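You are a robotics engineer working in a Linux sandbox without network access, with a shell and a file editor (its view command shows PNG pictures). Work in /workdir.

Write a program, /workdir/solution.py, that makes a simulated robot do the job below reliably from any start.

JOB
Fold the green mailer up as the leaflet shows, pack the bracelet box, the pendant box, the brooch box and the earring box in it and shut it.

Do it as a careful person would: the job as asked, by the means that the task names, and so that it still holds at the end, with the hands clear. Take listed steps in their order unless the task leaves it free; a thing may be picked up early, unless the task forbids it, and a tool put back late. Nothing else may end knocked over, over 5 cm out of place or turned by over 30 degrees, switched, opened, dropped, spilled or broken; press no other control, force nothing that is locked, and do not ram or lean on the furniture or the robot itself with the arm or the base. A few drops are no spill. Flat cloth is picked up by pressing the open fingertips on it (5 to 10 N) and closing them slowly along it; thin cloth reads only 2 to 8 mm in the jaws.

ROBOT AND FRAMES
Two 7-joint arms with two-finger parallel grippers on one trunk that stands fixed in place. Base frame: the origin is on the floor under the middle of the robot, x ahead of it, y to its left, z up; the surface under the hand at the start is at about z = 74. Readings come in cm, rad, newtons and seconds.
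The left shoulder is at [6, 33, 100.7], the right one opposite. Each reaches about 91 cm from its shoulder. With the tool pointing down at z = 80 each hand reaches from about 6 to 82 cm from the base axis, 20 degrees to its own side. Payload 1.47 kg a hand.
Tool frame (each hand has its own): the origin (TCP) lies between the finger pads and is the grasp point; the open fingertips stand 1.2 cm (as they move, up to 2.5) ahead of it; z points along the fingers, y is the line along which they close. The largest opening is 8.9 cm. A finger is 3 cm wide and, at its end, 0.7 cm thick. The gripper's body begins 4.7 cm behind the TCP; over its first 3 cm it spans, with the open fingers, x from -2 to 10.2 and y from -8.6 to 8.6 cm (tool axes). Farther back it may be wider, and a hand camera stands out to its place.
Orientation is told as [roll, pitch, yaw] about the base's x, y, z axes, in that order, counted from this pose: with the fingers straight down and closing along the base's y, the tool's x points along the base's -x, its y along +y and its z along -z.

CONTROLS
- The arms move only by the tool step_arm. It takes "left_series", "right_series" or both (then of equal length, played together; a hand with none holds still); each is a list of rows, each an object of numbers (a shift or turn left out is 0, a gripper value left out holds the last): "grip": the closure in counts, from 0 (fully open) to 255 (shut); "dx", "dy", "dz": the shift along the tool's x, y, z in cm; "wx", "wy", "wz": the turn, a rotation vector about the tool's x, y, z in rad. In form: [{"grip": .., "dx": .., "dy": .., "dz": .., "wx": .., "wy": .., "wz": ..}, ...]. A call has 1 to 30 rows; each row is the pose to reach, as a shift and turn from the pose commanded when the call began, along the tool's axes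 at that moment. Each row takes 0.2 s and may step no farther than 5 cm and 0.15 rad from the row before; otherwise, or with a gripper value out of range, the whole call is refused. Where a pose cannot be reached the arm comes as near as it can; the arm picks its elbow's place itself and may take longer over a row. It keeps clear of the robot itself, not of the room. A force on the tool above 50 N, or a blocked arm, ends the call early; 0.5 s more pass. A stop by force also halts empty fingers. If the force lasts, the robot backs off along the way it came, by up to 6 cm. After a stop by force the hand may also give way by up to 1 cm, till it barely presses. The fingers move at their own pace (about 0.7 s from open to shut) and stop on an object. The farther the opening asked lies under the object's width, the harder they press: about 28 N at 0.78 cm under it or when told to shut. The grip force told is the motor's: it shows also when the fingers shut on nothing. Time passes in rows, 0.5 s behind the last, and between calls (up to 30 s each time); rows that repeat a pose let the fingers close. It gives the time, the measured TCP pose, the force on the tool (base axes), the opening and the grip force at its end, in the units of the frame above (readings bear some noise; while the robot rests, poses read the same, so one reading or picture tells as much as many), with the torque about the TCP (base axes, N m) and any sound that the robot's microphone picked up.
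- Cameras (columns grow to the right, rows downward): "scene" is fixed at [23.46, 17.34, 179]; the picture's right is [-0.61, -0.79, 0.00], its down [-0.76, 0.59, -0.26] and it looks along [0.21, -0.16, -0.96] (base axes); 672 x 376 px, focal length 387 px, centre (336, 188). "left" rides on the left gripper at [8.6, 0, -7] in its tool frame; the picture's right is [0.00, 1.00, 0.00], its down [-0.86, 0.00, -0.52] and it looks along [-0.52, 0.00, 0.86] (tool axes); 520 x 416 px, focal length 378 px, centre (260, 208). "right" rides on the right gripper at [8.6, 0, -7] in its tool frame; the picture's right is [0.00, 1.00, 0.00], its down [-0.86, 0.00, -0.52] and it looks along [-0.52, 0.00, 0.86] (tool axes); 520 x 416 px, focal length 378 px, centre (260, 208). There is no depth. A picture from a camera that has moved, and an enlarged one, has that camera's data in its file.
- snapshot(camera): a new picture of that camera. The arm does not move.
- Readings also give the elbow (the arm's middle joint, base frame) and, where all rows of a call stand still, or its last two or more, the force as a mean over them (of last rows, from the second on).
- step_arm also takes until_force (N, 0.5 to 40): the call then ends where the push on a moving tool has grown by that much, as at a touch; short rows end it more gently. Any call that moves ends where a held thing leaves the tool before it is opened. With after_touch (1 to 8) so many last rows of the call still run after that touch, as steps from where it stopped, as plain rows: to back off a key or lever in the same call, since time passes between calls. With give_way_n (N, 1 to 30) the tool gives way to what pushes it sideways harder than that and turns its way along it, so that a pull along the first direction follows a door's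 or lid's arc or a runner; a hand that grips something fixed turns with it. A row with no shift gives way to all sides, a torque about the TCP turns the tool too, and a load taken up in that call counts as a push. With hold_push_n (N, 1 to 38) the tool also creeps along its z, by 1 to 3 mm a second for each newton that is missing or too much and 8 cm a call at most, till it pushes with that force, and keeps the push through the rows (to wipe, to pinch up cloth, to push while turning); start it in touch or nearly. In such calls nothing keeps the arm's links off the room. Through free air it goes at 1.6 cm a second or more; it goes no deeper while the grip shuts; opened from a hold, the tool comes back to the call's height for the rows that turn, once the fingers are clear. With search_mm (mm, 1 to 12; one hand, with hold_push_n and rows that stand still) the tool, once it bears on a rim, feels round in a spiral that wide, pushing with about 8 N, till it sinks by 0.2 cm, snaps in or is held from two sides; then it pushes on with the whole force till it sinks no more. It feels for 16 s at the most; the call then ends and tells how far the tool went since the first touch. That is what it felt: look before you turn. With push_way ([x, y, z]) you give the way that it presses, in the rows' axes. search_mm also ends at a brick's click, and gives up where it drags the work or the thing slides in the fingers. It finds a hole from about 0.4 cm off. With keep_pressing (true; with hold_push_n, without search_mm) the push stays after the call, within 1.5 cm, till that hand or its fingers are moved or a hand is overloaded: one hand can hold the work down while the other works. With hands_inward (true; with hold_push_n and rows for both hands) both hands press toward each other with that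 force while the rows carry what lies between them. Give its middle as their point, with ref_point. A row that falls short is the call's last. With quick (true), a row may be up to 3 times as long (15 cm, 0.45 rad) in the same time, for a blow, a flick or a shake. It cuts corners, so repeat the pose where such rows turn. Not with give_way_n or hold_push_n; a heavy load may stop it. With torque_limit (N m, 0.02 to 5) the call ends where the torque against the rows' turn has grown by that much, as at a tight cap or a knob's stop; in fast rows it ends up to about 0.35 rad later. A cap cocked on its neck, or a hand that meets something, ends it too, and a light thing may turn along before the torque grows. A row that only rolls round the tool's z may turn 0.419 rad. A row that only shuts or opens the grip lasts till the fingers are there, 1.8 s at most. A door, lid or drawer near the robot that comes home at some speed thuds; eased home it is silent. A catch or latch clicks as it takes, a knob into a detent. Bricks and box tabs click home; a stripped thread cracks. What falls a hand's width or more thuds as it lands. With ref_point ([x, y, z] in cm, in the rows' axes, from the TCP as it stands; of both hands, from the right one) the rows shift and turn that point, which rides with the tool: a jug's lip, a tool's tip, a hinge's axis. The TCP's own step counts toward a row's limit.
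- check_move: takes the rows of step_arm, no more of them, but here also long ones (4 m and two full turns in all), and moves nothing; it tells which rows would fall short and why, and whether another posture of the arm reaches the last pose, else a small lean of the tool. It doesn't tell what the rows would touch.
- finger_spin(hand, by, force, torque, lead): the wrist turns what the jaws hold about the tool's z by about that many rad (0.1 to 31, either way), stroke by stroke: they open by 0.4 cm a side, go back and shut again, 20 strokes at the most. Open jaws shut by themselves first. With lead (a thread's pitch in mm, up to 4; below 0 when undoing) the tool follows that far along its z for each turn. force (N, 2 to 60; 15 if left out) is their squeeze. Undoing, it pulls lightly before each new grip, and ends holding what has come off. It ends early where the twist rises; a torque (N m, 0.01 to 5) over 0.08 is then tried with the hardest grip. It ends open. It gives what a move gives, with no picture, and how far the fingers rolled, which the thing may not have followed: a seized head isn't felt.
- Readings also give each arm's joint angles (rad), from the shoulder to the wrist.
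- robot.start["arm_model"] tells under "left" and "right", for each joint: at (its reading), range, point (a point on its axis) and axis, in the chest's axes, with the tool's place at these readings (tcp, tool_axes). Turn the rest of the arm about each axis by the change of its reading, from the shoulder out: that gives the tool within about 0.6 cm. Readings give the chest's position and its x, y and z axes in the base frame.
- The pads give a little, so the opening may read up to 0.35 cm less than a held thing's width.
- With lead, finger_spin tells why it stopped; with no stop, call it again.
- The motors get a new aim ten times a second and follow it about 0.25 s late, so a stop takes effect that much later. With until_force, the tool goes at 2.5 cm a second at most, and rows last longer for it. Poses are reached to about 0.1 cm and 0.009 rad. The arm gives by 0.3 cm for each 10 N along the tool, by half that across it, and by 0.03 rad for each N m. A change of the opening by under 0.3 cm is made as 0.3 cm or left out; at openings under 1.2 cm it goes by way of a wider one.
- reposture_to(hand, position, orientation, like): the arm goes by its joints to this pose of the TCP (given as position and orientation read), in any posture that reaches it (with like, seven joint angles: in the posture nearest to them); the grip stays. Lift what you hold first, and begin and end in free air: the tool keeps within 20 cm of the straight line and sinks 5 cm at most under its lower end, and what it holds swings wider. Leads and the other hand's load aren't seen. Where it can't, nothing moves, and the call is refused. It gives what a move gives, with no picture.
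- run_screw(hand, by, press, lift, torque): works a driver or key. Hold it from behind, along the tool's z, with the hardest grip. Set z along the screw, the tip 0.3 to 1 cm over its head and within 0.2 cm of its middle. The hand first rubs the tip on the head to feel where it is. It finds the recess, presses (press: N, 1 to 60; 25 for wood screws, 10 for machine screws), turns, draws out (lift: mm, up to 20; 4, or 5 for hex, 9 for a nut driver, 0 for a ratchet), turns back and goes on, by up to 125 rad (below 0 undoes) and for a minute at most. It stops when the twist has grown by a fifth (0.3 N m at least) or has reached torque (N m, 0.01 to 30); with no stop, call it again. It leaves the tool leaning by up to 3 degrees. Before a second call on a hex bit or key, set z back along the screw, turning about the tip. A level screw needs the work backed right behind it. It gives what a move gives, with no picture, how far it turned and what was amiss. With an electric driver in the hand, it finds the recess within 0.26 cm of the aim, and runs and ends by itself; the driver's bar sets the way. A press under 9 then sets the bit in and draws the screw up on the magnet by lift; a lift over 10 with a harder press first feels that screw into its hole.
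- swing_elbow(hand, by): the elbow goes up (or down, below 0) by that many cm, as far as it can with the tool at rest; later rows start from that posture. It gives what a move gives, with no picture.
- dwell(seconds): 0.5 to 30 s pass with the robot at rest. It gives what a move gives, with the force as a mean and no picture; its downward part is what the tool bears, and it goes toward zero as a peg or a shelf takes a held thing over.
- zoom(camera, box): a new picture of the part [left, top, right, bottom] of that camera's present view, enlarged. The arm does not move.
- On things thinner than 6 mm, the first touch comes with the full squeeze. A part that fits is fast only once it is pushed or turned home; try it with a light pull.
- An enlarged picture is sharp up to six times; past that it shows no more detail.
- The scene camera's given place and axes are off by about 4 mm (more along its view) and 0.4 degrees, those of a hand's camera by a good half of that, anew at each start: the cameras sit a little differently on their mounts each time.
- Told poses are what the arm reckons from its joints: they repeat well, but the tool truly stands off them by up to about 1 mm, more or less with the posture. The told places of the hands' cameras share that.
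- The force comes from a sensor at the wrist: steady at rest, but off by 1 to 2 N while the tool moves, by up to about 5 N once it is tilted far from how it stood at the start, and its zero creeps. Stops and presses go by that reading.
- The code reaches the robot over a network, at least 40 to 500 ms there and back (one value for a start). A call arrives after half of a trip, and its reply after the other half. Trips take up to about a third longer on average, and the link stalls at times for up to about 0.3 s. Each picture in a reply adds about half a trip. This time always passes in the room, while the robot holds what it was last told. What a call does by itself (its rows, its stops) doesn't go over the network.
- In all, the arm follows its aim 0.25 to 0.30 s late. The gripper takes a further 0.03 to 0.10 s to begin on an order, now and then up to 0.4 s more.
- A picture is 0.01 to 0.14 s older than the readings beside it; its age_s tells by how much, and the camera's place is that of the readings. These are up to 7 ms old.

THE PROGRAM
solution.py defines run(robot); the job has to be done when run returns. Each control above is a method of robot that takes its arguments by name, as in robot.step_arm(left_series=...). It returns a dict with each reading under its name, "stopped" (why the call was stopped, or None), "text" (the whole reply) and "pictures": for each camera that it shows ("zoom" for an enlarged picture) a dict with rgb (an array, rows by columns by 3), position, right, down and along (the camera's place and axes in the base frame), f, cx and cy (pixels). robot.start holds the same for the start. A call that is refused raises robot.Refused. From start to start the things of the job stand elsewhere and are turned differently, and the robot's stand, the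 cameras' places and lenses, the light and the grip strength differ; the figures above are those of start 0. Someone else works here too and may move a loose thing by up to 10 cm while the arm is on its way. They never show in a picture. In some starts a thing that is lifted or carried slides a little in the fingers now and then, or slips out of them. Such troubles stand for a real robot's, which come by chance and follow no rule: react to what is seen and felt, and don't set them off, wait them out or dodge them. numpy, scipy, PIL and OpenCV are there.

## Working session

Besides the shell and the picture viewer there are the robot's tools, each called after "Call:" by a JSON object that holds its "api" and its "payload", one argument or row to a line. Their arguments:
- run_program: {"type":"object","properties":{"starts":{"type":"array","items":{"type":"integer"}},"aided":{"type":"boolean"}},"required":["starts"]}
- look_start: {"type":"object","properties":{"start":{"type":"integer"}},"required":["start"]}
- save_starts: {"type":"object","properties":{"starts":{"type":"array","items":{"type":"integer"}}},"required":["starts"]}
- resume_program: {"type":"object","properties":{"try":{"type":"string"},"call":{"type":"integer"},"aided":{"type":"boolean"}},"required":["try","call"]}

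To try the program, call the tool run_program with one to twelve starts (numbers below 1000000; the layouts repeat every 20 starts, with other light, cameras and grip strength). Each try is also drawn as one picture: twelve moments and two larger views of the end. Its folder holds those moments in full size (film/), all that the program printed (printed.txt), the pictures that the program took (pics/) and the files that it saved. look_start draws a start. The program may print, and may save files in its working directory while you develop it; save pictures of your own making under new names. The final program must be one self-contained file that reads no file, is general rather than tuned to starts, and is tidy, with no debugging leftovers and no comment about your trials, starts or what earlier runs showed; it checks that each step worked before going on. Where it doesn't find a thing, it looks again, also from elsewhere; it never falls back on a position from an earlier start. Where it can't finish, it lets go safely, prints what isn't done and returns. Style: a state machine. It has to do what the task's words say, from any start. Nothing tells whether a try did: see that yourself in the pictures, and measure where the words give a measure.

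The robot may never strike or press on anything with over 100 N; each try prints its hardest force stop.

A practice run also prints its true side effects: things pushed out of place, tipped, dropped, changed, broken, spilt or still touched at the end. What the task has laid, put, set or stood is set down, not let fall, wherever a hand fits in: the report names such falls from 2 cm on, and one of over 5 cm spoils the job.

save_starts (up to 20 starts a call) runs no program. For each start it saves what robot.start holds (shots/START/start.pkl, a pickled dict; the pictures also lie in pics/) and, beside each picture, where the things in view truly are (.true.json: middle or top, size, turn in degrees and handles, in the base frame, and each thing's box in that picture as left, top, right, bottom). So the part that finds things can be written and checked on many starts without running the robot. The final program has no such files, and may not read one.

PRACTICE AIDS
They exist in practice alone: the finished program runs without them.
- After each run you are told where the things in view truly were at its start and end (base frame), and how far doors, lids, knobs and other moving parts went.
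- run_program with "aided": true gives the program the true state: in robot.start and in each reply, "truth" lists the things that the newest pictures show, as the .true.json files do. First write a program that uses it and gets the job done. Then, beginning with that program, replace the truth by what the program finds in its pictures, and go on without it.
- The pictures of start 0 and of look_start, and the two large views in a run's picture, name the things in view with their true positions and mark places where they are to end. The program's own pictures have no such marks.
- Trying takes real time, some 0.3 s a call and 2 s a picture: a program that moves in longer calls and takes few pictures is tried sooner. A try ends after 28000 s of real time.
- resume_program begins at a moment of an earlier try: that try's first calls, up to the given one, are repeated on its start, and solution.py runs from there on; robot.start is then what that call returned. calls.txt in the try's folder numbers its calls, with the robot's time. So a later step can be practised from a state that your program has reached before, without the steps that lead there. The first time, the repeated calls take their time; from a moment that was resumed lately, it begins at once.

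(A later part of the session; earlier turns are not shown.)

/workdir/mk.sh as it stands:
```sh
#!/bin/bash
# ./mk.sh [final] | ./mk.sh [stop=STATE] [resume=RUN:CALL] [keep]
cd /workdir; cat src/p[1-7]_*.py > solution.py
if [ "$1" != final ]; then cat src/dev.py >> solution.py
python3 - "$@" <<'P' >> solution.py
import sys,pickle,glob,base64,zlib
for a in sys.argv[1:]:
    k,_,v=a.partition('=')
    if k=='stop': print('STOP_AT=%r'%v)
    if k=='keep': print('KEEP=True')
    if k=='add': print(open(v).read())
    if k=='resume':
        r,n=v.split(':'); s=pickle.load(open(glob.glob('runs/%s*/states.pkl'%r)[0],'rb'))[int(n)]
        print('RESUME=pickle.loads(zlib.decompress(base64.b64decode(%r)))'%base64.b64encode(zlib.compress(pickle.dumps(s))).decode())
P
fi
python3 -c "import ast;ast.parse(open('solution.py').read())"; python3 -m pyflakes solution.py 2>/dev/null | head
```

View /tmp/a.png

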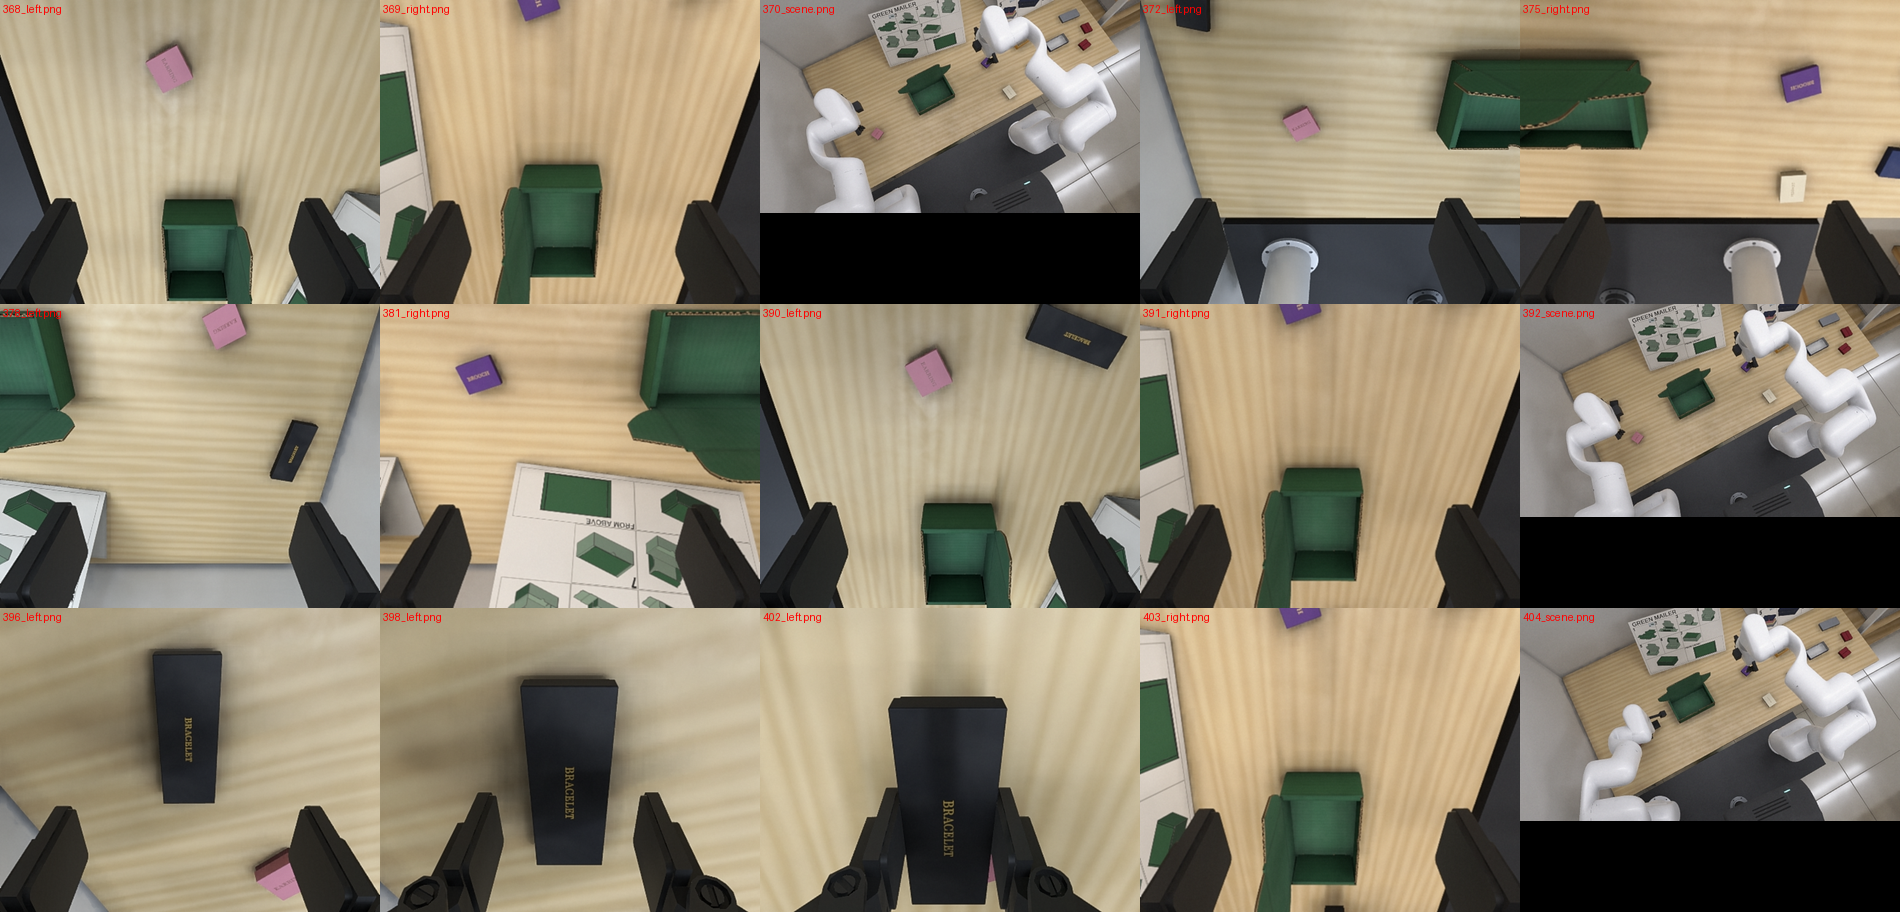

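```bash
cd /workdir && ./mk.sh final && rm -rf src_v9 && cp -r src src_v9 && wc solution.py && grep -n "trace(\|log(\|truth\|TRUTH\|pickle\|open(" solution.py
```

```text
  2070  12185 103489 solution.py
709:# Colours are told as log(red / green), log(blue / green) and log(green), each less that of the table's wood.
746:        light = np.log(cv2.GaussianBlur(np.asarray(picture["rgb"], np.float32), (0, 0), 0.7) + 6)
```

Call:
{"api": "run_program", "payload": {
  "starts": [130,131,132,133,134,135,136,137,138,139]
}}

```text
start 130: the program ran to its end; ended at 1085 s after 488 calls; force stops 0; side effects: none; picture: runs/095_start130/film.png
truly, at the start (base frame, cm): green mailer middle [36.4, 3.4, 74.1], turned -126.0 degrees; bracelet box middle [25.5, 22.7, 74.8], turned 114.0 degrees; green mailer inside top [36.7, 3.2, 74.3], turned -126.0 degrees; pendant box middle [59.0, -33.5, 74.8], turned -117.0 degrees; brooch box middle [35.9, -29.6, 74.8], turned -42.0 degrees; earring box middle [45.6, 31.2, 74.8], turned 71.0 degrees; green mailer left front ear middle [36.7, 18.1, 74.1], turned to -0.0 degrees (shut 90.0, open 0.0); green mailer left wall top middle [45.9, 16.4, 74.1], turned to 0.0 degrees (shut 90.0, open 0.0); green mailer left inner wall middle [47.8, 19.0, 74.1], turned to 0.0 degrees (shut 90.0, open 0.0); green mailer left outer wall middle [44.0, 13.7, 74.1], turned to -0.0 degrees (shut 90.0, open 0.0); green mailer right lid wing middle [43.8, -15.5, 74.1], turned to 0.0 degrees (shut 90.0, open 0.0); green mailer right back ear middle [36.1, -11.3, 74.1], turned to 0.0 degrees (shut 90.0, open 0.0); green mailer left back ear middle [50.3, 8.0, 74.1], turned to 0.0 degrees (shut 90.0, open 0.0); green mailer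 lid middle [50.2, -6.7, 74.1], turned to -0.0 degrees (shut 90.0, open 0.0); green mailer front wall middle [29.5, 8.5, 74.1], turned to 0.0 degrees (shut 90.0, open 0.0); green mailer tuck flap middle [56.7, -11.5, 74.1], turned to -0.0 degrees (shut 90.0, open 0.0)
truly, at the end (base frame, cm): green mailer left wall top middle [44.6, 9.7, 80.1], turned to 87.0 degrees (shut 90.0, open 0.0); green mailer right wall top middle [44.5, -9.3, 80.0], turned to 91.3 degrees (shut 90.0, open 0.0); green mailer left outer wall middle [44.6, 10.0, 77.1], turned to 89.5 degrees (shut 90.0, open 0.0); green mailer right outer wall middle [44.5, -9.7, 77.1], turned to 89.5 degrees (shut 90.0, open 0.0); green mailer left lid wing middle [44.6, 8.9, 77.7], turned to 89.0 degrees (shut 90.0, open 0.0); green mailer left inner wall middle [44.6, 9.3, 77.2], turned to 92.3 degrees (shut 90.0, open 0.0); green mailer right lid wing middle [44.5, -8.6, 77.6], turned to 89.0 degrees (shut 90.0, open 0.0); green mailer right inner wall middle [44.5, -9.0, 77.1], turned to 88.0 degrees (shut 90.0, open 0.0); ring box lid middle [31.5, -49.5, 74.8], turned -97.0 degrees; green mailer lid middle [44.6, 0.2, 79.8], turned to 91.2 degrees (shut 90.0, open 0.0); green mailer front wall middle [38.9, 0.2, 77.1], turned to 89.2 degrees (shut 90.0, open 0.0); green mailer tuck flap middle [39.2, 0.2, 77.0], turned to 88.4 degrees (shut 90.0, open 0.0); green mailer back wall middle [50.1, 0.2, 77.1], turned to 91.3 degrees (shut 90.0, open 0.0)
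truly, parts that move: green mailer left front ear turns from 90 (shut) to 0 (open) degrees: -0 at the start, -29 to 151 on the way, 89.5 at the end; green mailer left wall top turns from 90 (shut) to 0 (open) degrees: 0 at the start, 0 to 98.8 on the way, 87 at the end; green mailer left inner wall turns from 90 (shut) to 0 (open) degrees: 0 at the start, 0 to 109 on the way, 92.3 at the end; green mailer left outer wall turns from 90 (shut) to 0 (open) degrees: -0 at the start, -0 to 90.5 on the way, 89.5 at the end; green mailer right lid wing turns from 90 (shut) to 0 (open) degrees: 0 at the start, 0 to 167.7 on the way, 89 at the end; green mailer right back ear turns from 90 (shut) to 0 (open) degrees: 0 at the start, -38 to 142.7 on the way, 89.5 at the end; green mailer left back ear turns from 90 (shut) to 0 (open) degrees: 0 at the start, -38 to 145 on the way, 89.5 at the end; green mailer lid turns from 90 (shut) to 0 (open) degrees: -0 at the start, -9 to 91.2 on the way, 91.2 at the end

start 131: the program ran to its end; ended at 1267 s after 543 calls; force stops 0; side effects: none; picture: runs/095_start131/film.png
truly, at the start (base frame, cm): green mailer middle [42.0, 9.4, 74.1], turned -88.0 degrees; bracelet box middle [62.5, 31.7, 74.8], turned 14.0 degrees; green mailer inside top [42.4, 9.4, 74.3], turned -88.0 degrees; pendant box middle [60.6, -9.3, 74.8], turned -130.0 degrees; brooch box middle [44.5, -19.7, 74.8], turned 22.0 degrees; earring box middle [48.0, 37.4, 74.8], turned 158.0 degrees; green mailer right inner wall middle [42.7, -9.9, 74.1], turned to 0.0 degrees (shut 90.0, open 0.0); green mailer right wall top middle [42.6, -6.6, 74.1], turned to 0.0 degrees (shut 90.0, open 0.0); green mailer right outer wall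 middle [42.5, -3.4, 74.1], turned to -0.0 degrees (shut 90.0, open 0.0); green mailer right back ear middle [50.9, -2.3, 74.1], turned to 0.0 degrees (shut 90.0, open 0.0); green mailer right front ear middle [34.0, -2.8, 74.1], turned to -0.0 degrees (shut 90.0, open 0.0); green mailer right lid wing middle [59.5, -0.9, 74.1], turned to 0.0 degrees (shut 90.0, open 0.0); green mailer back wall middle [50.6, 9.7, 74.1], turned to -0.0 degrees (shut 90.0, open 0.0); green mailer front wall middle [33.5, 9.1, 74.1], turned to 0.0 degrees (shut 90.0, open 0.0); green mailer left outer wall middle [41.6, 22.2, 74.1], turned to -0.0 degrees (shut 90.0, open 0.0); green mailer left wall top middle [41.5, 25.5, 74.1], turned to 0.0 degrees (shut 90.0, open 0.0)
truly, at the end (base frame, cm): green mailer left wall top middle [44.1, 9.6, 80.1], turned to 87.8 degrees (shut 90.0, open 0.0); green mailer right wall top middle [44.4, -9.4, 80.1], turned to 88.3 degrees (shut 90.0, open 0.0); ring box lid middle [36.5, -39.5, 74.8], turned -97.0 degrees; gold box neck middle [53.0, -40.0, 75.7], turned -84.0 degrees; green mailer left outer wall middle [44.1, 9.9, 77.1], turned to 89.5 degrees (shut 90.0, open 0.0); green mailer right outer wall middle [44.4, -9.8, 77.1], turned to 89.5 degrees (shut 90.0, open 0.0); green mailer left lid wing middle [44.1, 8.8, 77.7], turned to 89.0 degrees (shut 90.0, open 0.0); green mailer right lid wing middle [44.4, -8.6, 77.6], turned to 89.0 degrees (shut 90.0, open 0.0); green mailer left inner wall middle [44.1, 9.2, 77.2], turned to 91.5 degrees (shut 90.0, open 0.0); green mailer right inner wall middle [44.4, -9.0, 77.2], turned to 91.0 degrees (shut 90.0, open 0.0); green mailer lid middle [44.3, 0.1, 79.8], turned to 91.2 degrees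 (shut 90.0, open 0.0); ring box base middle [43.0, -55.0, 75.0], turned -90.0 degrees; green mailer front wall middle [38.6, 0.0, 77.1], turned to 89.2 degrees (shut 90.0, open 0.0); green mailer tuck flap middle [38.9, 0.0, 77.0], turned to 88.4 degrees (shut 90.0, open 0.0); green mailer back wall middle [49.8, 0.2, 77.1], turned to 91.2 degrees (shut 90.0, open 0.0)
truly, parts that move: green mailer right inner wall turns from 90 (shut) to 0 (open) degrees: 0 at the start, 0 to 109.1 on the way, 91 at the end; green mailer right wall top turns from 90 (shut) to 0 (open) degrees: 0 at the start, -0.4 to 99.1 on the way, 88.3 at the end; green mailer right outer wall turns from 90 (shut) to 0 (open) degrees: -0 at the start, -0 to 90.5 on the way, 89.5 at the end; green mailer right back ear turns from 90 (shut) to 0 (open) degrees: 0 at the start, -28.8 to 143.2 on the way, 89.5 at the end; green mailer right front ear turns from 90 (shut) to 0 (open) degrees: -0 at the start, -29.6 to 152.8 on the way, 89.5 at the end; green mailer right lid wing turns from 90 (shut) to 0 (open) degrees: 0 at the start, 0 to 167.3 on the way, 89 at the end; green mailer back wall turns from 90 (shut) to 0 (open) degrees: -0 at the start, -0 to 149.4 on the way, 91.2 at the end; green mailer front wall turns from 90 (shut) to 0 (open) degrees: 0 at the start, 0 to 150.2 on the way, 89.2 at the end
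Trying to clear the room for folding: the pendant box is no longer under the hand.
Trying to pack the boxes: the brooch box has moved.

start 132: the program ran to its end; ended at 1252 s after 491 calls; force stops 0; side effects: none; picture: runs/095_start132/film.png
truly, at the start (base frame, cm): green mailer middle [45.5, -8.3, 74.1], turned -97.0 degrees; bracelet box middle [58.7, 23.1, 74.8], turned 36.0 degrees; green mailer inside top [45.9, -8.4, 74.3], turned -97.0 degrees; pendant box middle [70.6, -25.2, 74.8], turned 175.0 degrees; brooch box middle [54.5, -39.7, 74.8], turned 24.0 degrees; earring box middle [43.0, 24.3, 74.8], turned 81.0 degrees; green mailer left wall top middle [47.4, 7.6, 74.1], turned to 0.0 degrees (shut 90.0, open 0.0); green mailer left inner wall middle [47.7, 10.9, 74.1], turned to 0.0 degrees (shut 90.0, open 0.0); green mailer left outer wall middle [47.0, 4.4, 74.1], turned to -0.0 degrees (shut 90.0, open 0.0); green mailer left front ear middle [38.5, 4.6, 74.1], turned to -0.0 degrees (shut 90.0, open 0.0); green mailer left back ear middle [55.3, 2.6, 74.1], turned to 0.0 degrees (shut 90.0, open 0.0); green mailer front wall middle [36.9, -7.3, 74.1], turned to 0.0 degrees (shut 90.0, open 0.0); green mailer back wall middle [54.0, -9.3, 74.1], turned to -0.0 degrees (shut 90.0, open 0.0); green mailer left lid wing middle [63.8, 0.4, 74.1], turned to 0.0 degrees (shut 90.0, open 0.0); green mailer right wall top middle [43.6, -24.3, 74.1], turned to 0.0 degrees (shut 90.0, open 0.0); green mailer right inner wall middle [43.2, -27.5, 74.1], turned to 0.0 degrees (shut 90.0, open 0.0)
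truly, at the end (base frame, cm): green mailer left wall top middle [44.3, 9.6, 80.1], turned to 86.3 degrees (shut 90.0, open 0.0); green mailer right wall top middle [44.5, -9.4, 80.1], turned to 89.2 degrees (shut 90.0, open 0.0); green mailer left outer wall middle [44.3, 9.9, 77.1], turned to 89.5 degrees (shut 90.0, open 0.0); green mailer right outer wall middle [44.5, -9.8, 77.1], turned to 89.5 degrees (shut 90.0, open 0.0); green mailer left lid wing middle [44.4, 8.8, 77.7], turned to 89.0 degrees (shut 90.0, open 0.0); green mailer left inner wall middle [44.3, 9.2, 77.2], turned to 93.0 degrees (shut 90.0, open 0.0); green mailer right lid wing middle [44.5, -8.7, 77.6], turned to 89.0 degrees (shut 90.0, open 0.0); green mailer right inner wall middle [44.5, -9.1, 77.2], turned to 90.1 degrees (shut 90.0, open 0.0); green mailer lid middle [44.4, 0.1, 79.8], turned to 91.2 degrees (shut 90.0, open 0.0); gold box neck middle [58.0, -50.0, 75.7], turned -84.0 degrees; green mailer front wall middle [38.7, 0.0, 77.1], turned to 89.2 degrees (shut 90.0, open 0.0); green mailer tuck flap middle [39.0, 0.0, 77.0], turned to 88.4 degrees (shut 90.0, open 0.0); green mailer back wall middle [50.0, 0.1, 77.1], turned to 91.2 degrees (shut 90.0, open 0.0)
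truly, parts that move: green mailer left wall top turns from 90 (shut) to 0 (open) degrees: 0 at the start, 0 to 98 on the way, 86.3 at the end; green mailer left inner wall turns from 90 (shut) to 0 (open) degrees: 0 at the start, 0 to 109.5 on the way, 93 at the end; green mailer left outer wall turns from 90 (shut) to 0 (open) degrees: -0 at the start, -0 to 90.5 on the way, 89.5 at the end; green mailer left front ear turns from 90 (shut) to 0 (open) degrees: -0 at the start, -31.5 to 148.7 on the way, 89.5 at the end; green mailer left back ear turns from 90 (shut) to 0 (open) degrees: 0 at the start, -29.7 to 143.5 on the way, 89.5 at the end; green mailer front wall turns from 90 (shut) to 0 (open) degrees: 0 at the start, 0 to 150.5 on the way, 89.2 at the end; green mailer back wall turns from 90 (shut) to 0 (open) degrees: -0 at the start, -0 to 149.5 on the way, 91.2 at the end; green mailer left lid wing turns from 90 (shut) to 0 (open) degrees: 0 at the start, 0 to 164.5 on the way, 89 at the end

start 133: the program ran to its end; ended at 1151 s after 504 calls; force stops 0; side effects: none; picture: runs/095_start133/film.png
truly, at the start (base frame, cm): green mailer middle [43.3, -3.0, 74.1], turned -85.0 degrees; bracelet box middle [55.6, 29.5, 74.8], turned 41.0 degrees; green mailer inside top [43.7, -3.0, 74.3], turned -85.0 degrees; pendant box middle [77.2, -25.9, 74.8], turned 49.0 degrees; brooch box middle [50.8, -37.5, 74.8], turned -171.0 degrees; earring box middle [34.5, 28.8, 74.8], turned -2.0 degrees; green mailer left inner wall middle [41.5, 16.2, 74.1], turned to 0.0 degrees (shut 90.0, open 0.0); green mailer left wall top middle [41.8, 13.0, 74.1], turned to 0.0 degrees (shut 90.0, open 0.0); green mailer left outer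 wall middle [42.1, 9.7, 74.1], turned to -0.0 degrees (shut 90.0, open 0.0); green mailer left back ear middle [50.6, 9.7, 74.1], turned to 0.0 degrees (shut 90.0, open 0.0); green mailer left front ear middle [33.8, 8.1, 74.1], turned to -0.0 degrees (shut 90.0, open 0.0); green mailer right inner wall middle [45.1, -22.2, 74.1], turned to 0.0 degrees (shut 90.0, open 0.0); green mailer right wall top middle [44.8, -19.0, 74.1], turned to 0.0 degrees (shut 90.0, open 0.0); green mailer right front ear middle [36.0, -15.7, 74.1], turned to -0.0 degrees (shut 90.0, open 0.0); green mailer right outer wall middle [44.5, -15.7, 74.1], turned to -0.0 degrees (shut 90.0, open 0.0); green mailer left lid wing middle [59.3, 9.4, 74.1], turned to 0.0 degrees (shut 90.0, open 0.0)
truly, at the end (base frame, cm): green mailer left wall top middle [44.2, 9.6, 80.1], turned to 87.0 degrees (shut 90.0, open 0.0); green mailer right wall top middle [44.0, -9.4, 80.1], turned to 87.2 degrees (shut 90.0, open 0.0); green mailer left outer wall middle [44.2, 10.0, 77.1], turned to 89.5 degrees (shut 90.0, open 0.0); green mailer right outer wall middle [43.9, -9.8, 77.1], turned to 89.5 degrees (shut 90.0, open 0.0); green mailer left lid wing middle [44.3, 8.8, 77.7], turned to 89.0 degrees (shut 90.0, open 0.0); green mailer left inner wall middle [44.2, 9.2, 77.2], turned to 92.3 degrees (shut 90.0, open 0.0); green mailer right lid wing middle [44.0, -8.6, 77.6], turned to 89.0 degrees (shut 90.0, open 0.0); green mailer right inner wall middle [44.0, -9.0, 77.2], turned to 92.1 degrees (shut 90.0, open 0.0); green mailer lid middle [44.1, 0.1, 79.8], turned to 91.2 degrees (shut 90.0, open 0.0); gold box neck middle [58.0, -50.0, 75.7], turned -84.0 degrees; green mailer front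 wall middle [38.4, 0.2, 77.1], turned to 89.2 degrees (shut 90.0, open 0.0); green mailer tuck flap middle [38.7, 0.2, 77.0], turned to 88.4 degrees (shut 90.0, open 0.0); green mailer back wall middle [49.7, 0.0, 77.1], turned to 91.2 degrees (shut 90.0, open 0.0)
truly, parts that move: green mailer left inner wall turns from 90 (shut) to 0 (open) degrees: 0 at the start, 0 to 109 on the way, 92.3 at the end; green mailer left wall top turns from 90 (shut) to 0 (open) degrees: 0 at the start, 0 to 98.1 on the way, 87 at the end; green mailer left outer wall turns from 90 (shut) to 0 (open) degrees: -0 at the start, -0 to 90.5 on the way, 89.5 at the end; green mailer left back ear turns from 90 (shut) to 0 (open) degrees: 0 at the start, -38.5 to 144.9 on the way, 89.5 at the end; green mailer left front ear turns from 90 (shut) to 0 (open) degrees: -0 at the start, -28.1 to 151.3 on the way, 89.5 at the end; green mailer right inner wall turns from 90 (shut) to 0 (open) degrees: 0 at the start, 0 to 109 on the way, 92.1 at the end; green mailer right wall top turns from 90 (shut) to 0 (open) degrees: 0 at the start, -0.5 to 98.4 on the way, 87.2 at the end; green mailer right front ear turns from 90 (shut) to 0 (open) degrees: -0 at the start, -28.1 to 150.5 on the way, 89.5 at the end
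Trying to pack the boxes: the pendant box is no longer under the hand.

start 134: the program ran to its end; ended at 740 s after 335 calls; force stops 0; side effects: none; picture: runs/095_start134/film.png
truly, at the start (base frame, cm): green mailer middle [34.7, -9.2, 74.1], turned -79.0 degrees; bracelet box middle [49.2, 16.5, 74.8], turned -173.0 degrees; green mailer inside top [35.1, -9.1, 74.3], turned -79.0 degrees; pendant box middle [54.5, -32.0, 74.8], turned 49.0 degrees; brooch box middle [68.7, -26.6, 74.8], turned -177.0 degrees; earring box middle [45.1, 28.0, 74.8], turned -87.0 degrees; green mailer left back ear middle [40.8, 4.2, 74.1], turned to 0.0 degrees (shut 90.0, open 0.0); green mailer left lid wing middle [49.5, 4.7, 74.1], turned to 0.0 degrees (shut 90.0, open 0.0); green mailer left inner wall middle [31.1, 9.8, 74.1], turned to 0.0 degrees (shut 90.0, open 0.0); green mailer left wall top middle [31.7, 6.6, 74.1], turned to 0.0 degrees (shut 90.0, open 0.0); green mailer left outer wall middle [32.3, 3.4, 74.1], turned to -0.0 degrees (shut 90.0, open 0.0); green mailer right inner wall middle [38.3, -28.1, 74.1], turned to 0.0 degrees (shut 90.0, open 0.0); green mailer right wall top middle [37.7, -25.0, 74.1], turned to 0.0 degrees (shut 90.0, open 0.0); green mailer right outer wall middle [37.1, -21.7, 74.1], turned to -0.0 degrees (shut 90.0, open 0.0); green mailer lid middle [51.5, -6.0, 74.1], turned to -0.0 degrees (shut 90.0, open 0.0); green mailer back wall middle [43.2, -7.6, 74.1], turned to -0.0 degrees (shut 90.0, open 0.0)
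truly, at the end (base frame, cm): green mailer middle [43.2, 0.0, 74.1], turned -91.0 degrees; bracelet box middle [41.9, 0.0, 75.1], turned 89.0 degrees; green mailer inside top [43.6, 0.0, 74.3], turned -91.0 degrees; pendant box middle [54.6, -36.9, 74.8], turned 49.0 degrees; brooch box middle [68.7, -26.6, 74.8], turned -177.0 degrees; earring box middle [43.0, 32.0, 74.8], turned -87.0 degrees; green mailer right lid wing middle [48.9, -11.0, 85.6], turned to 0.1 degrees (shut 90.0, open 0.0); green mailer left lid wing middle [49.1, 10.8, 85.6], turned to 0.1 degrees (shut 90.0, open 0.0); green mailer right wall top middle [43.1, -9.5, 80.0], turned to 91.2 degrees (shut 90.0, open 0.0); green mailer left wall top middle [43.4, 9.5, 80.1], turned to 90.0 degrees (shut 90.0, open 0.0); green mailer tuck flap middle [49.1, -0.1, 93.6], turned to 1.1 degrees (shut 90.0, open 0.0); green mailer right outer wall middle [43.1, -9.9, 77.1], turned to 89.5 degrees (shut 90.0, open 0.0); green mailer left outer wall middle [43.4, 9.8, 77.1], turned to 89.5 degrees (shut 90.0, open 0.0); green mailer right front ear middle [39.9, -9.5, 77.0], turned to 89.5 degrees (shut 90.0, open 0.0); green mailer left front ear middle [40.2, 9.5, 77.0], turned to 89.5 degrees (shut 90.0, open 0.0); green mailer right inner wall middle [43.1, -9.2, 77.1], turned to 88.1 degrees (shut 90.0, open 0.0)
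truly, parts that move: green mailer left back ear turns from 90 (shut) to 0 (open) degrees: 0 at the start, -34.2 to 146.1 on the way, 89.5 at the end; green mailer left lid wing turns from 90 (shut) to 0 (open) degrees: 0 at the start, 0 to 0.1 on the way, 0.1 at the end; green mailer left inner wall turns from 90 (shut) to 0 (open) degrees: 0 at the start, 0 to 109 on the way, 89.3 at the end; green mailer left wall top turns from 90 (shut) to 0 (open) degrees: 0 at the start, 0 to 96.7 on the way, 90 at the end; green mailer left outer wall turns from 90 (shut) to 0 (open) degrees: -0 at the start, -0 to 90.5 on the way, 89.5 at the end; green mailer right inner wall turns from 90 (shut) to 0 (open) degrees: 0 at the start, 0 to 109 on the way, 88.1 at the end; green mailer right wall top turns from 90 (shut) to 0 (open) degrees: 0 at the start, -0.4 to 98.8 on the way, 91.2 at the end; green mailer right outer wall turns from 90 (shut) to 0 (open) degrees: -0 at the start, -0 to 90.4 on the way, 89.5 at the end
Trying to pack the boxes: no hand can get at the pendant box.
Trying to pack the boxes: no hand can get at the pendant box.
Trying to pack the boxes: no hand can get at the pendant box.
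Trying to pack the boxes: no hand can get at the pendant box.
Not done: pack the boxes; fold the tuck flap and the wings; shut the lid.

start 135: the program ran to its end; ended at 1080 s after 538 calls; force stops 0; side effects: none; picture: runs/095_start135/film.png
truly, at the start (base frame, cm): green mailer middle [56.6, 4.3, 74.1], turned -116.0 degrees; bracelet box middle [60.9, 36.9, 74.8], turned -160.0 degrees; green mailer inside top [56.9, 4.1, 74.3], turned -116.0 degrees; pendant box middle [51.9, -30.2, 74.8], turned 123.0 degrees; brooch box middle [74.5, -27.3, 74.8], turned 83.0 degrees; earring box middle [46.6, 27.1, 74.8], turned 114.0 degrees; green mailer left front ear middle [54.3, 18.8, 74.1], turned to -0.0 degrees (shut 90.0, open 0.0); green mailer front wall middle [48.9, 8.1, 74.1], turned to 0.0 degrees (shut 90.0, open 0.0); green mailer left outer wall middle [62.2, 15.8, 74.1], turned to -0.0 degrees (shut 90.0, open 0.0); green mailer left wall top middle [63.7, 18.7, 74.1], turned to 0.0 degrees (shut 90.0, open 0.0); green mailer left inner wall middle [65.1, 21.6, 74.1], turned to 0.0 degrees (shut 90.0, open 0.0); green mailer right inner wall middle [48.0, -13.0, 74.1], turned to 0.0 degrees (shut 90.0, open 0.0); green mailer right wall top middle [49.4, -10.1, 74.1], turned to 0.0 degrees (shut 90.0, open 0.0); green mailer right outer wall middle [50.9, -7.2, 74.1], turned to -0.0 degrees (shut 90.0, open 0.0); green mailer right front ear middle [43.7, -2.7, 74.1], turned to -0.0 degrees (shut 90.0, open 0.0); green mailer left back ear middle [69.5, 11.3, 74.1], turned to 0.0 degrees (shut 90.0, open 0.0)
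truly, at the end (base frame, cm): green mailer middle [46.2, 0.3, 74.1], turned -89.0 degrees; green mailer left wall top middle [46.1, 9.8, 80.1], turned to 85.8 degrees (shut 90.0, open 0.0); green mailer right wall top middle [46.3, -9.3, 80.1], turned to 88.9 degrees (shut 90.0, open 0.0); green mailer left outer wall middle [46.1, 10.1, 77.1], turned to 89.5 degrees (shut 90.0, open 0.0); green mailer left lid wing middle [46.2, 9.0, 77.7], turned to 89.0 degrees (shut 90.0, open 0.0); green mailer left inner wall middle [46.2, 9.4, 77.2], turned to 93.5 degrees (shut 90.0, open 0.0); green mailer right outer wall middle [46.3, -9.6, 77.1], turned to 89.5 degrees (shut 90.0, open 0.0); green mailer right lid wing middle [46.4, -8.5, 77.6], turned to 89.0 degrees (shut 90.0, open 0.0); green mailer right inner wall middle [46.3, -8.9, 77.2], turned to 90.4 degrees (shut 90.0, open 0.0); ring box lid middle [51.5, -49.5, 74.8], turned -97.0 degrees; green mailer lid middle [46.3, 0.3, 79.8], turned to 91.1 degrees (shut 90.0, open 0.0); green mailer front wall middle [40.5, 0.2, 77.1], turned to 89.2 degrees (shut 90.0, open 0.0); green mailer tuck flap middle [40.9, 0.2, 77.0], turned to 88.4 degrees (shut 90.0, open 0.0); green mailer back wall middle [51.8, 0.3, 77.1], turned to 91.3 degrees (shut 90.0, open 0.0); gold box neck middle [68.0, -50.0, 75.7], turned -84.0 degrees
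truly, parts that move: green mailer left front ear turns from 90 (shut) to 0 (open) degrees: -0 at the start, -33.1 to 149.1 on the way, 89.5 at the end; green mailer front wall turns from 90 (shut) to 0 (open) degrees: 0 at the start, 0 to 151.1 on the way, 89.2 at the end; green mailer left outer wall turns from 90 (shut) to 0 (open) degrees: -0 at the start, -0.1 to 90.5 on the way, 89.5 at the end; green mailer left wall top turns from 90 (shut) to 0 (open) degrees: 0 at the start, -0.4 to 98 on the way, 85.8 at the end; green mailer left inner wall turns from 90 (shut) to 0 (open) degrees: 0 at the start, -0.1 to 109.1 on the way, 93.5 at the end; green mailer right inner wall turns from 90 (shut) to 0 (open) degrees: 0 at the start, -0.1 to 109.1 on the way, 90.4 at the end; green mailer right wall top turns from 90 (shut) to 0 (open) degrees: 0 at the start, -0.4 to 98.9 on the way, 88.9 at the end; green mailer right outer wall turns from 90 (shut) to 0 (open) degrees: -0 at the start, -0 to 90.5 on the way, 89.5 at the end
Trying to break in the long creases: it found no way there; nothing moved.

start 136: the program ran to its end; ended at 1023 s after 505 calls; force stops 0; side effects: none; picture: runs/095_start136/film.png
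truly, at the start (base frame, cm): green mailer middle [40.7, -4.4, 74.1], turned -111.0 degrees; bracelet box middle [51.8, 26.6, 74.8], turned 28.0 degrees; green mailer inside top [41.1, -4.5, 74.3], turned -111.0 degrees; pendant box middle [58.2, -38.5, 74.8], turned -83.0 degrees; brooch box middle [50.8, -30.2, 74.8], turned -102.0 degrees; earring box middle [59.7, 8.3, 74.8], turned 173.0 degrees; green mailer left inner wall middle [47.6, 13.6, 74.1], turned to 0.0 degrees (shut 90.0, open 0.0); green mailer left wall top middle [46.5, 10.6, 74.1], turned to 0.0 degrees (shut 90.0, open 0.0); green mailer left outer wall middle [45.3, 7.6, 74.1], turned to -0.0 degrees (shut 90.0, open 0.0); green mailer left back ear middle [52.9, 3.7, 74.1], turned to 0.0 degrees (shut 90.0, open 0.0); green mailer left front ear middle [37.1, 9.8, 74.1], turned to -0.0 degrees (shut 90.0, open 0.0); green mailer right back ear middle [44.3, -18.6, 74.1], turned to 0.0 degrees (shut 90.0, open 0.0); green mailer right wall top middle [34.9, -19.4, 74.1], turned to 0.0 degrees (shut 90.0, open 0.0); green mailer right inner wall middle [33.8, -22.4, 74.1], turned to 0.0 degrees (shut 90.0, open 0.0); green mailer right outer wall middle [36.1, -16.3, 74.1], turned to -0.0 degrees (shut 90.0, open 0.0); green mailer left lid wing middle [60.6, -0.4, 74.1], turned to 0.0 degrees (shut 90.0, open 0.0)
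truly, at the end (base frame, cm): green mailer right wall top middle [44.7, -9.8, 80.1], turned to 87.4 degrees (shut 90.0, open 0.0); green mailer left wall top middle [44.7, 9.2, 80.1], turned to 85.4 degrees (shut 90.0, open 0.0); green mailer right outer wall middle [44.7, -10.2, 77.1], turned to 89.5 degrees (shut 90.0, open 0.0); green mailer right lid wing middle [44.8, -9.1, 77.6], turned to 89.0 degrees (shut 90.0, open 0.0); green mailer right inner wall middle [44.7, -9.5, 77.2], turned to 91.9 degrees (shut 90.0, open 0.0); green mailer left outer wall middle [44.7, 9.5, 77.1], turned to 89.5 degrees (shut 90.0, open 0.0); green mailer left lid wing middle [44.8, 8.4, 77.7], turned to 89.0 degrees (shut 90.0, open 0.0); green mailer left inner wall middle [44.7, 8.8, 77.2], turned to 93.9 degrees (shut 90.0, open 0.0); green mailer lid middle [44.8, -0.3, 79.8], turned to 91.1 degrees (shut 90.0, open 0.0); ring box lid middle [41.5, -54.5, 74.8], turned -97.0 degrees; green mailer front wall middle [39.0, -0.3, 77.1], turned to 89.2 degrees (shut 90.0, open 0.0); green mailer tuck flap middle [39.3, -0.3, 77.0], turned to 88.4 degrees (shut 90.0, open 0.0); green mailer back wall middle [50.3, -0.3, 77.1], turned to 91.3 degrees (shut 90.0, open 0.0); gold box neck middle [58.0, -55.0, 75.7], turned -84.0 degrees
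truly, parts that move: green mailer left inner wall turns from 90 (shut) to 0 (open) degrees: 0 at the start, 0 to 107.5 on the way, 93.9 at the end; green mailer left wall top turns from 90 (shut) to 0 (open) degrees: 0 at the start, 0 to 98.1 on the way, 85.4 at the end; green mailer left outer wall turns from 90 (shut) to 0 (open) degrees: -0 at the start, -0 to 90.5 on the way, 89.5 at the end; green mailer left back ear turns from 90 (shut) to 0 (open) degrees: 0 at the start, -31.6 to 143.8 on the way, 89.5 at the end; green mailer left front ear turns from 90 (shut) to 0 (open) degrees: -0 at the start, -32.8 to 149.5 on the way, 89.5 at the end; green mailer right back ear turns from 90 (shut) to 0 (open) degrees: 0 at the start, -31.6 to 143.9 on the way, 89.5 at the end; green mailer right wall top turns from 90 (shut) to 0 (open) degrees: 0 at the start, -0.4 to 99 on the way, 87.4 at the end; green mailer right inner wall turns from 90 (shut) to 0 (open) degrees: 0 at the start, 0 to 108.9 on the way, 91.9 at the end
Trying to pack the boxes: the brooch box is no longer under the hand.

start 137: the program ran to its end; ended at 974 s after 475 calls; force stops 0; side effects: none; picture: runs/095_start137/film.png
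truly, at the start (base frame, cm): green mailer middle [43.1, -6.3, 74.1], turned -117.0 degrees; bracelet box middle [63.6, 19.4, 74.8], turned 83.0 degrees; green mailer inside top [43.5, -6.5, 74.3], turned -117.0 degrees; pendant box middle [54.8, -41.4, 74.8], turned -35.0 degrees; brooch box middle [59.9, -33.3, 74.8], turned 23.0 degrees; earring box middle [45.8, 30.5, 74.8], turned -133.0 degrees; green mailer left wall top middle [50.5, 8.0, 74.1], turned to 0.0 degrees (shut 90.0, open 0.0); green mailer left inner wall middle [52.0, 10.9, 74.1], turned to 0.0 degrees (shut 90.0, open 0.0); green mailer left outer wall middle [49.0, 5.1, 74.1], turned to -0.0 degrees (shut 90.0, open 0.0); green mailer left front ear middle [41.1, 8.3, 74.1], turned to -0.0 degrees (shut 90.0, open 0.0); green mailer left back ear middle [56.1, 0.5, 74.1], turned to 0.0 degrees (shut 90.0, open 0.0); green mailer front wall middle [35.5, -2.3, 74.1], turned to 0.0 degrees (shut 90.0, open 0.0); green mailer back wall middle [50.8, -10.2, 74.1], turned to -0.0 degrees (shut 90.0, open 0.0); green mailer right wall top middle [35.7, -20.6, 74.1], turned to 0.0 degrees (shut 90.0, open 0.0); green mailer left lid wing middle [63.3, -4.5, 74.1], turned to 0.0 degrees (shut 90.0, open 0.0); green mailer right inner wall middle [34.2, -23.4, 74.1], turned to 0.0 degrees (shut 90.0, open 0.0)
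truly, at the end (base frame, cm): green mailer right wall top middle [44.0, -12.4, 80.0], turned to 91.3 degrees (shut 90.0, open 0.0); green mailer right outer wall middle [44.1, -12.7, 77.1], turned to 89.5 degrees (shut 90.0, open 0.0); green mailer right lid wing middle [44.1, -11.6, 77.6], turned to 89.0 degrees (shut 90.0, open 0.0); green mailer right inner wall middle [44.0, -12.0, 77.1], turned to 88.0 degrees (shut 90.0, open 0.0); green mailer left wall top middle [43.5, 6.6, 80.1], turned to 85.7 degrees (shut 90.0, open 0.0); green mailer left outer wall middle [43.5, 7.0, 77.1], turned to 89.5 degrees (shut 90.0, open 0.0); green mailer left lid wing middle [43.5, 5.8, 77.7], turned to 89.0 degrees (shut 90.0, open 0.0); green mailer left inner wall middle [43.5, 6.2, 77.2], turned to 93.6 degrees (shut 90.0, open 0.0); green mailer lid middle [43.8, -2.9, 79.8], turned to 91.2 degrees (shut 90.0, open 0.0); green mailer front wall middle [38.1, -3.1, 77.1], turned to 89.2 degrees (shut 90.0, open 0.0); green mailer tuck flap middle [38.4, -3.0, 77.0], turned to 88.4 degrees (shut 90.0, open 0.0); green mailer back wall middle [49.3, -2.7, 77.1], turned to 91.2 degrees (shut 90.0, open 0.0); ring box lid middle [41.5, -59.5, 74.8], turned -97.0 degrees; gold box neck middle [58.0, -60.0, 75.7], turned -84.0 degrees
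truly, parts that move: green mailer left wall top turns from 90 (shut) to 0 (open) degrees: 0 at the start, 0 to 98 on the way, 85.7 at the end; green mailer left inner wall turns from 90 (shut) to 0 (open) degrees: 0 at the start, 0 to 109.5 on the way, 93.6 at the end; green mailer left outer wall turns from 90 (shut) to 0 (open) degrees: -0 at the start, -0 to 90.5 on the way, 89.5 at the end; green mailer left front ear turns from 90 (shut) to 0 (open) degrees: -0 at the start, -22.5 to 147 on the way, 89.5 at the end; green mailer left back ear turns from 90 (shut) to 0 (open) degrees: 0 at the start, -31.6 to 144.1 on the way, 89.5 at the end; green mailer front wall turns from 90 (shut) to 0 (open) degrees: 0 at the start, -0.1 to 147.4 on the way, 89.2 at the end; green mailer back wall turns from 90 (shut) to 0 (open) degrees: -0 at the start, -0 to 150.1 on the way, 91.2 at the end; green mailer right wall top turns from 90 (shut) to 0 (open) degrees: 0 at the start, -0.5 to 99.1 on the way, 91.3 at the end

start 138: the program ran to its end; ended at 1221 s after 501 calls; force stops 0; side effects: none; picture: runs/095_start138/film.png
truly, at the start (base frame, cm): green mailer middle [40.9, 2.6, 74.1], turned -90.0 degrees; bracelet box middle [55.2, 19.9, 74.8], turned 167.0 degrees; green mailer inside top [41.3, 2.6, 74.3], turned -90.0 degrees; pendant box middle [33.6, -35.7, 74.8], turned -130.0 degrees; brooch box middle [65.1, -29.6, 74.8], turned 153.0 degrees; earring box middle [62.6, 28.1, 74.8], turned -103.0 degrees; green mailer left outer wall middle [40.9, 15.4, 74.1], turned to -0.0 degrees (shut 90.0, open 0.0); green mailer left wall top middle [40.9, 18.7, 74.1], turned to 0.0 degrees (shut 90.0, open 0.0); green mailer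 left back ear middle [49.4, 14.6, 74.1], turned to 0.0 degrees (shut 90.0, open 0.0); green mailer left inner wall middle [41.0, 21.9, 74.1], turned to 0.0 degrees (shut 90.0, open 0.0); green mailer left front ear middle [32.5, 14.6, 74.1], turned to -0.0 degrees (shut 90.0, open 0.0); green mailer back wall middle [49.5, 2.6, 74.1], turned to -0.0 degrees (shut 90.0, open 0.0); green mailer left lid wing middle [58.1, 13.4, 74.1], turned to 0.0 degrees (shut 90.0, open 0.0); green mailer right inner wall middle [40.8, -16.7, 74.1], turned to 0.0 degrees (shut 90.0, open 0.0); green mailer front wall middle [32.3, 2.6, 74.1], turned to 0.0 degrees (shut 90.0, open 0.0); green mailer right wall top middle [40.8, -13.5, 74.1], turned to 0.0 degrees (shut 90.0, open 0.0)
truly, at the end (base frame, cm): green mailer right wall top middle [44.2, -9.6, 80.1], turned to 90.0 degrees (shut 90.0, open 0.0); green mailer left wall top middle [44.0, 9.4, 80.1], turned to 89.0 degrees (shut 90.0, open 0.0); green mailer right outer wall middle [44.2, -10.0, 77.1], turned to 89.5 degrees (shut 90.0, open 0.0); green mailer left outer wall middle [44.0, 9.7, 77.1], turned to 89.5 degrees (shut 90.0, open 0.0); green mailer right lid wing middle [44.2, -8.8, 77.6], turned to 89.0 degrees (shut 90.0, open 0.0); green mailer right inner wall middle [44.2, -9.2, 77.2], turned to 89.3 degrees (shut 90.0, open 0.0); green mailer left lid wing middle [44.0, 8.6, 77.7], turned to 89.0 degrees (shut 90.0, open 0.0); green mailer left inner wall middle [44.0, 9.0, 77.2], turned to 90.3 degrees (shut 90.0, open 0.0); green mailer lid middle [44.1, -0.1, 79.8], turned to 91.2 degrees (shut 90.0, open 0.0); ring box lid middle [36.5, -54.5, 74.8], turned -97.0 degrees; green mailer front wall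 middle [38.4, -0.2, 77.1], turned to 89.2 degrees (shut 90.0, open 0.0); green mailer tuck flap middle [38.7, -0.2, 77.0], turned to 88.4 degrees (shut 90.0, open 0.0); gold box neck middle [53.0, -55.0, 75.7], turned -84.0 degrees; green mailer back wall middle [49.7, 0.0, 77.1], turned to 91.2 degrees (shut 90.0, open 0.0)
truly, parts that move: green mailer left outer wall turns from 90 (shut) to 0 (open) degrees: -0 at the start, -0.2 to 90.5 on the way, 89.5 at the end; green mailer left wall top turns from 90 (shut) to 0 (open) degrees: 0 at the start, 0 to 98.9 on the way, 89 at the end; green mailer left back ear turns from 90 (shut) to 0 (open) degrees: 0 at the start, -29.8 to 145.4 on the way, 89.5 at the end; green mailer left inner wall turns from 90 (shut) to 0 (open) degrees: 0 at the start, 0 to 109 on the way, 90.3 at the end; green mailer left front ear turns from 90 (shut) to 0 (open) degrees: -0 at the start, -26.9 to 150.3 on the way, 89.5 at the end; green mailer back wall turns from 90 (shut) to 0 (open) degrees: -0 at the start, -0 to 149.6 on the way, 91.2 at the end; green mailer left lid wing turns from 90 (shut) to 0 (open) degrees: 0 at the start, 0 to 169.7 on the way, 89 at the end; green mailer right inner wall turns from 90 (shut) to 0 (open) degrees: 0 at the start, 0 to 109.1 on the way, 89.3 at the end
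Trying to clear the room for folding: the bracelet box is no longer under the hand.

start 139: the program ran to its end; ended at 1076 s after 522 calls; force stops 0; side effects: none; picture: runs/095_start139/film.png
truly, at the start (base frame, cm): green mailer middle [39.5, 4.4, 74.1], turned -83.0 degrees; bracelet box middle [59.8, 32.7, 74.8], turned -104.0 degrees; green mailer inside top [39.8, 4.4, 74.3], turned -83.0 degrees; pendant box middle [55.7, -31.7, 74.8], turned 105.0 degrees; brooch box middle [32.1, -22.7, 74.8], turned -102.0 degrees; earring box middle [50.9, 29.4, 74.8], turned 45.0 degrees; green mailer left back ear middle [46.4, 17.3, 74.1], turned to 0.0 degrees (shut 90.0, open 0.0); green mailer left inner wall middle [37.1, 23.5, 74.1], turned to 0.0 degrees (shut 90.0, open 0.0); green mailer left wall top middle [37.5, 20.3, 74.1], turned to -0.0 degrees (shut 90.0, open 0.0); green mailer left lid wing middle [55.1, 17.2, 74.2], turned to 0.0 degrees (shut 90.0, open 0.0); green mailer left outer wall middle [37.9, 17.1, 74.1], turned to -0.0 degrees (shut 90.0, open 0.0); green mailer right inner wall middle [41.8, -14.8, 74.1], turned to 0.0 degrees (shut 90.0, open 0.0); green mailer right wall top middle [41.4, -11.6, 74.1], turned to 0.0 degrees (shut 90.0, open 0.0); green mailer right outer wall middle [41.0, -8.3, 74.1], turned to -0.0 degrees (shut 90.0, open 0.0); green mailer right back ear middle [49.3, -6.5, 74.1], turned to 0.0 degrees (shut 90.0, open 0.0); green mailer left front ear middle [29.6, 15.2, 74.1], turned to -0.0 degrees (shut 90.0, open 0.0)
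truly, at the end (base frame, cm): green mailer left wall top middle [44.2, 9.6, 80.1], turned to 85.2 degrees (shut 90.0, open 0.0); green mailer right wall top middle [44.4, -9.4, 80.1], turned to 87.1 degrees (shut 90.0, open 0.0); green mailer left outer wall middle [44.2, 9.9, 77.1], turned to 89.5 degrees (shut 90.0, open 0.0); green mailer right outer wall middle [44.4, -9.8, 77.1], turned to 89.5 degrees (shut 90.0, open 0.0); green mailer left lid wing middle [44.2, 8.8, 77.7], turned to 89.0 degrees (shut 90.0, open 0.0); green mailer right lid wing middle [44.4, -8.7, 77.6], turned to 89.0 degrees (shut 90.0, open 0.0); green mailer left inner wall middle [44.2, 9.2, 77.2], turned to 94.1 degrees (shut 90.0, open 0.0); green mailer right inner wall middle [44.4, -9.1, 77.2], turned to 92.2 degrees (shut 90.0, open 0.0); gold box neck middle [48.0, -50.0, 75.7], turned -84.0 degrees; ring box lid middle [31.5, -49.5, 74.8], turned -97.0 degrees; green mailer lid middle [44.3, 0.1, 79.8], turned to 91.1 degrees (shut 90.0, open 0.0); green mailer front wall middle [38.6, 0.0, 77.1], turned to 89.1 degrees (shut 90.0, open 0.0); green mailer tuck flap middle [38.9, 0.0, 77.0], turned to 88.5 degrees (shut 90.0, open 0.0); green mailer back wall middle [49.9, 0.2, 77.1], turned to 91.3 degrees (shut 90.0, open 0.0)
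truly, parts that move: green mailer left back ear turns from 90 (shut) to 0 (open) degrees: 0 at the start, -33.4 to 146.8 on the way, 89.5 at the end; green mailer left inner wall turns from 90 (shut) to 0 (open) degrees: 0 at the start, 0 to 109.3 on the way, 94.1 at the end; green mailer left wall top turns from 90 (shut) to 0 (open) degrees: -0 at the start, -0 to 97.5 on the way, 85.2 at the end; green mailer left lid wing turns from 90 (shut) to 0 (open) degrees: 0 at the start, 0 to 170.1 on the way, 89 at the end; green mailer left outer wall turns from 90 (shut) to 0 (open) degrees: -0 at the start, -0 to 90.5 on the way, 89.5 at the end; green mailer right inner wall turns from 90 (shut) to 0 (open) degrees: 0 at the start, 0 to 109.7 on the way, 92.2 at the end; green mailer right wall top turns from 90 (shut) to 0 (open) degrees: 0 at the start, -0.5 to 98 on the way, 87.1 at the end; green mailer right outer wall turns from 90 (shut) to 0 (open) degrees: -0 at the start, -0 to 90.5 on the way, 89.5 at the end
```

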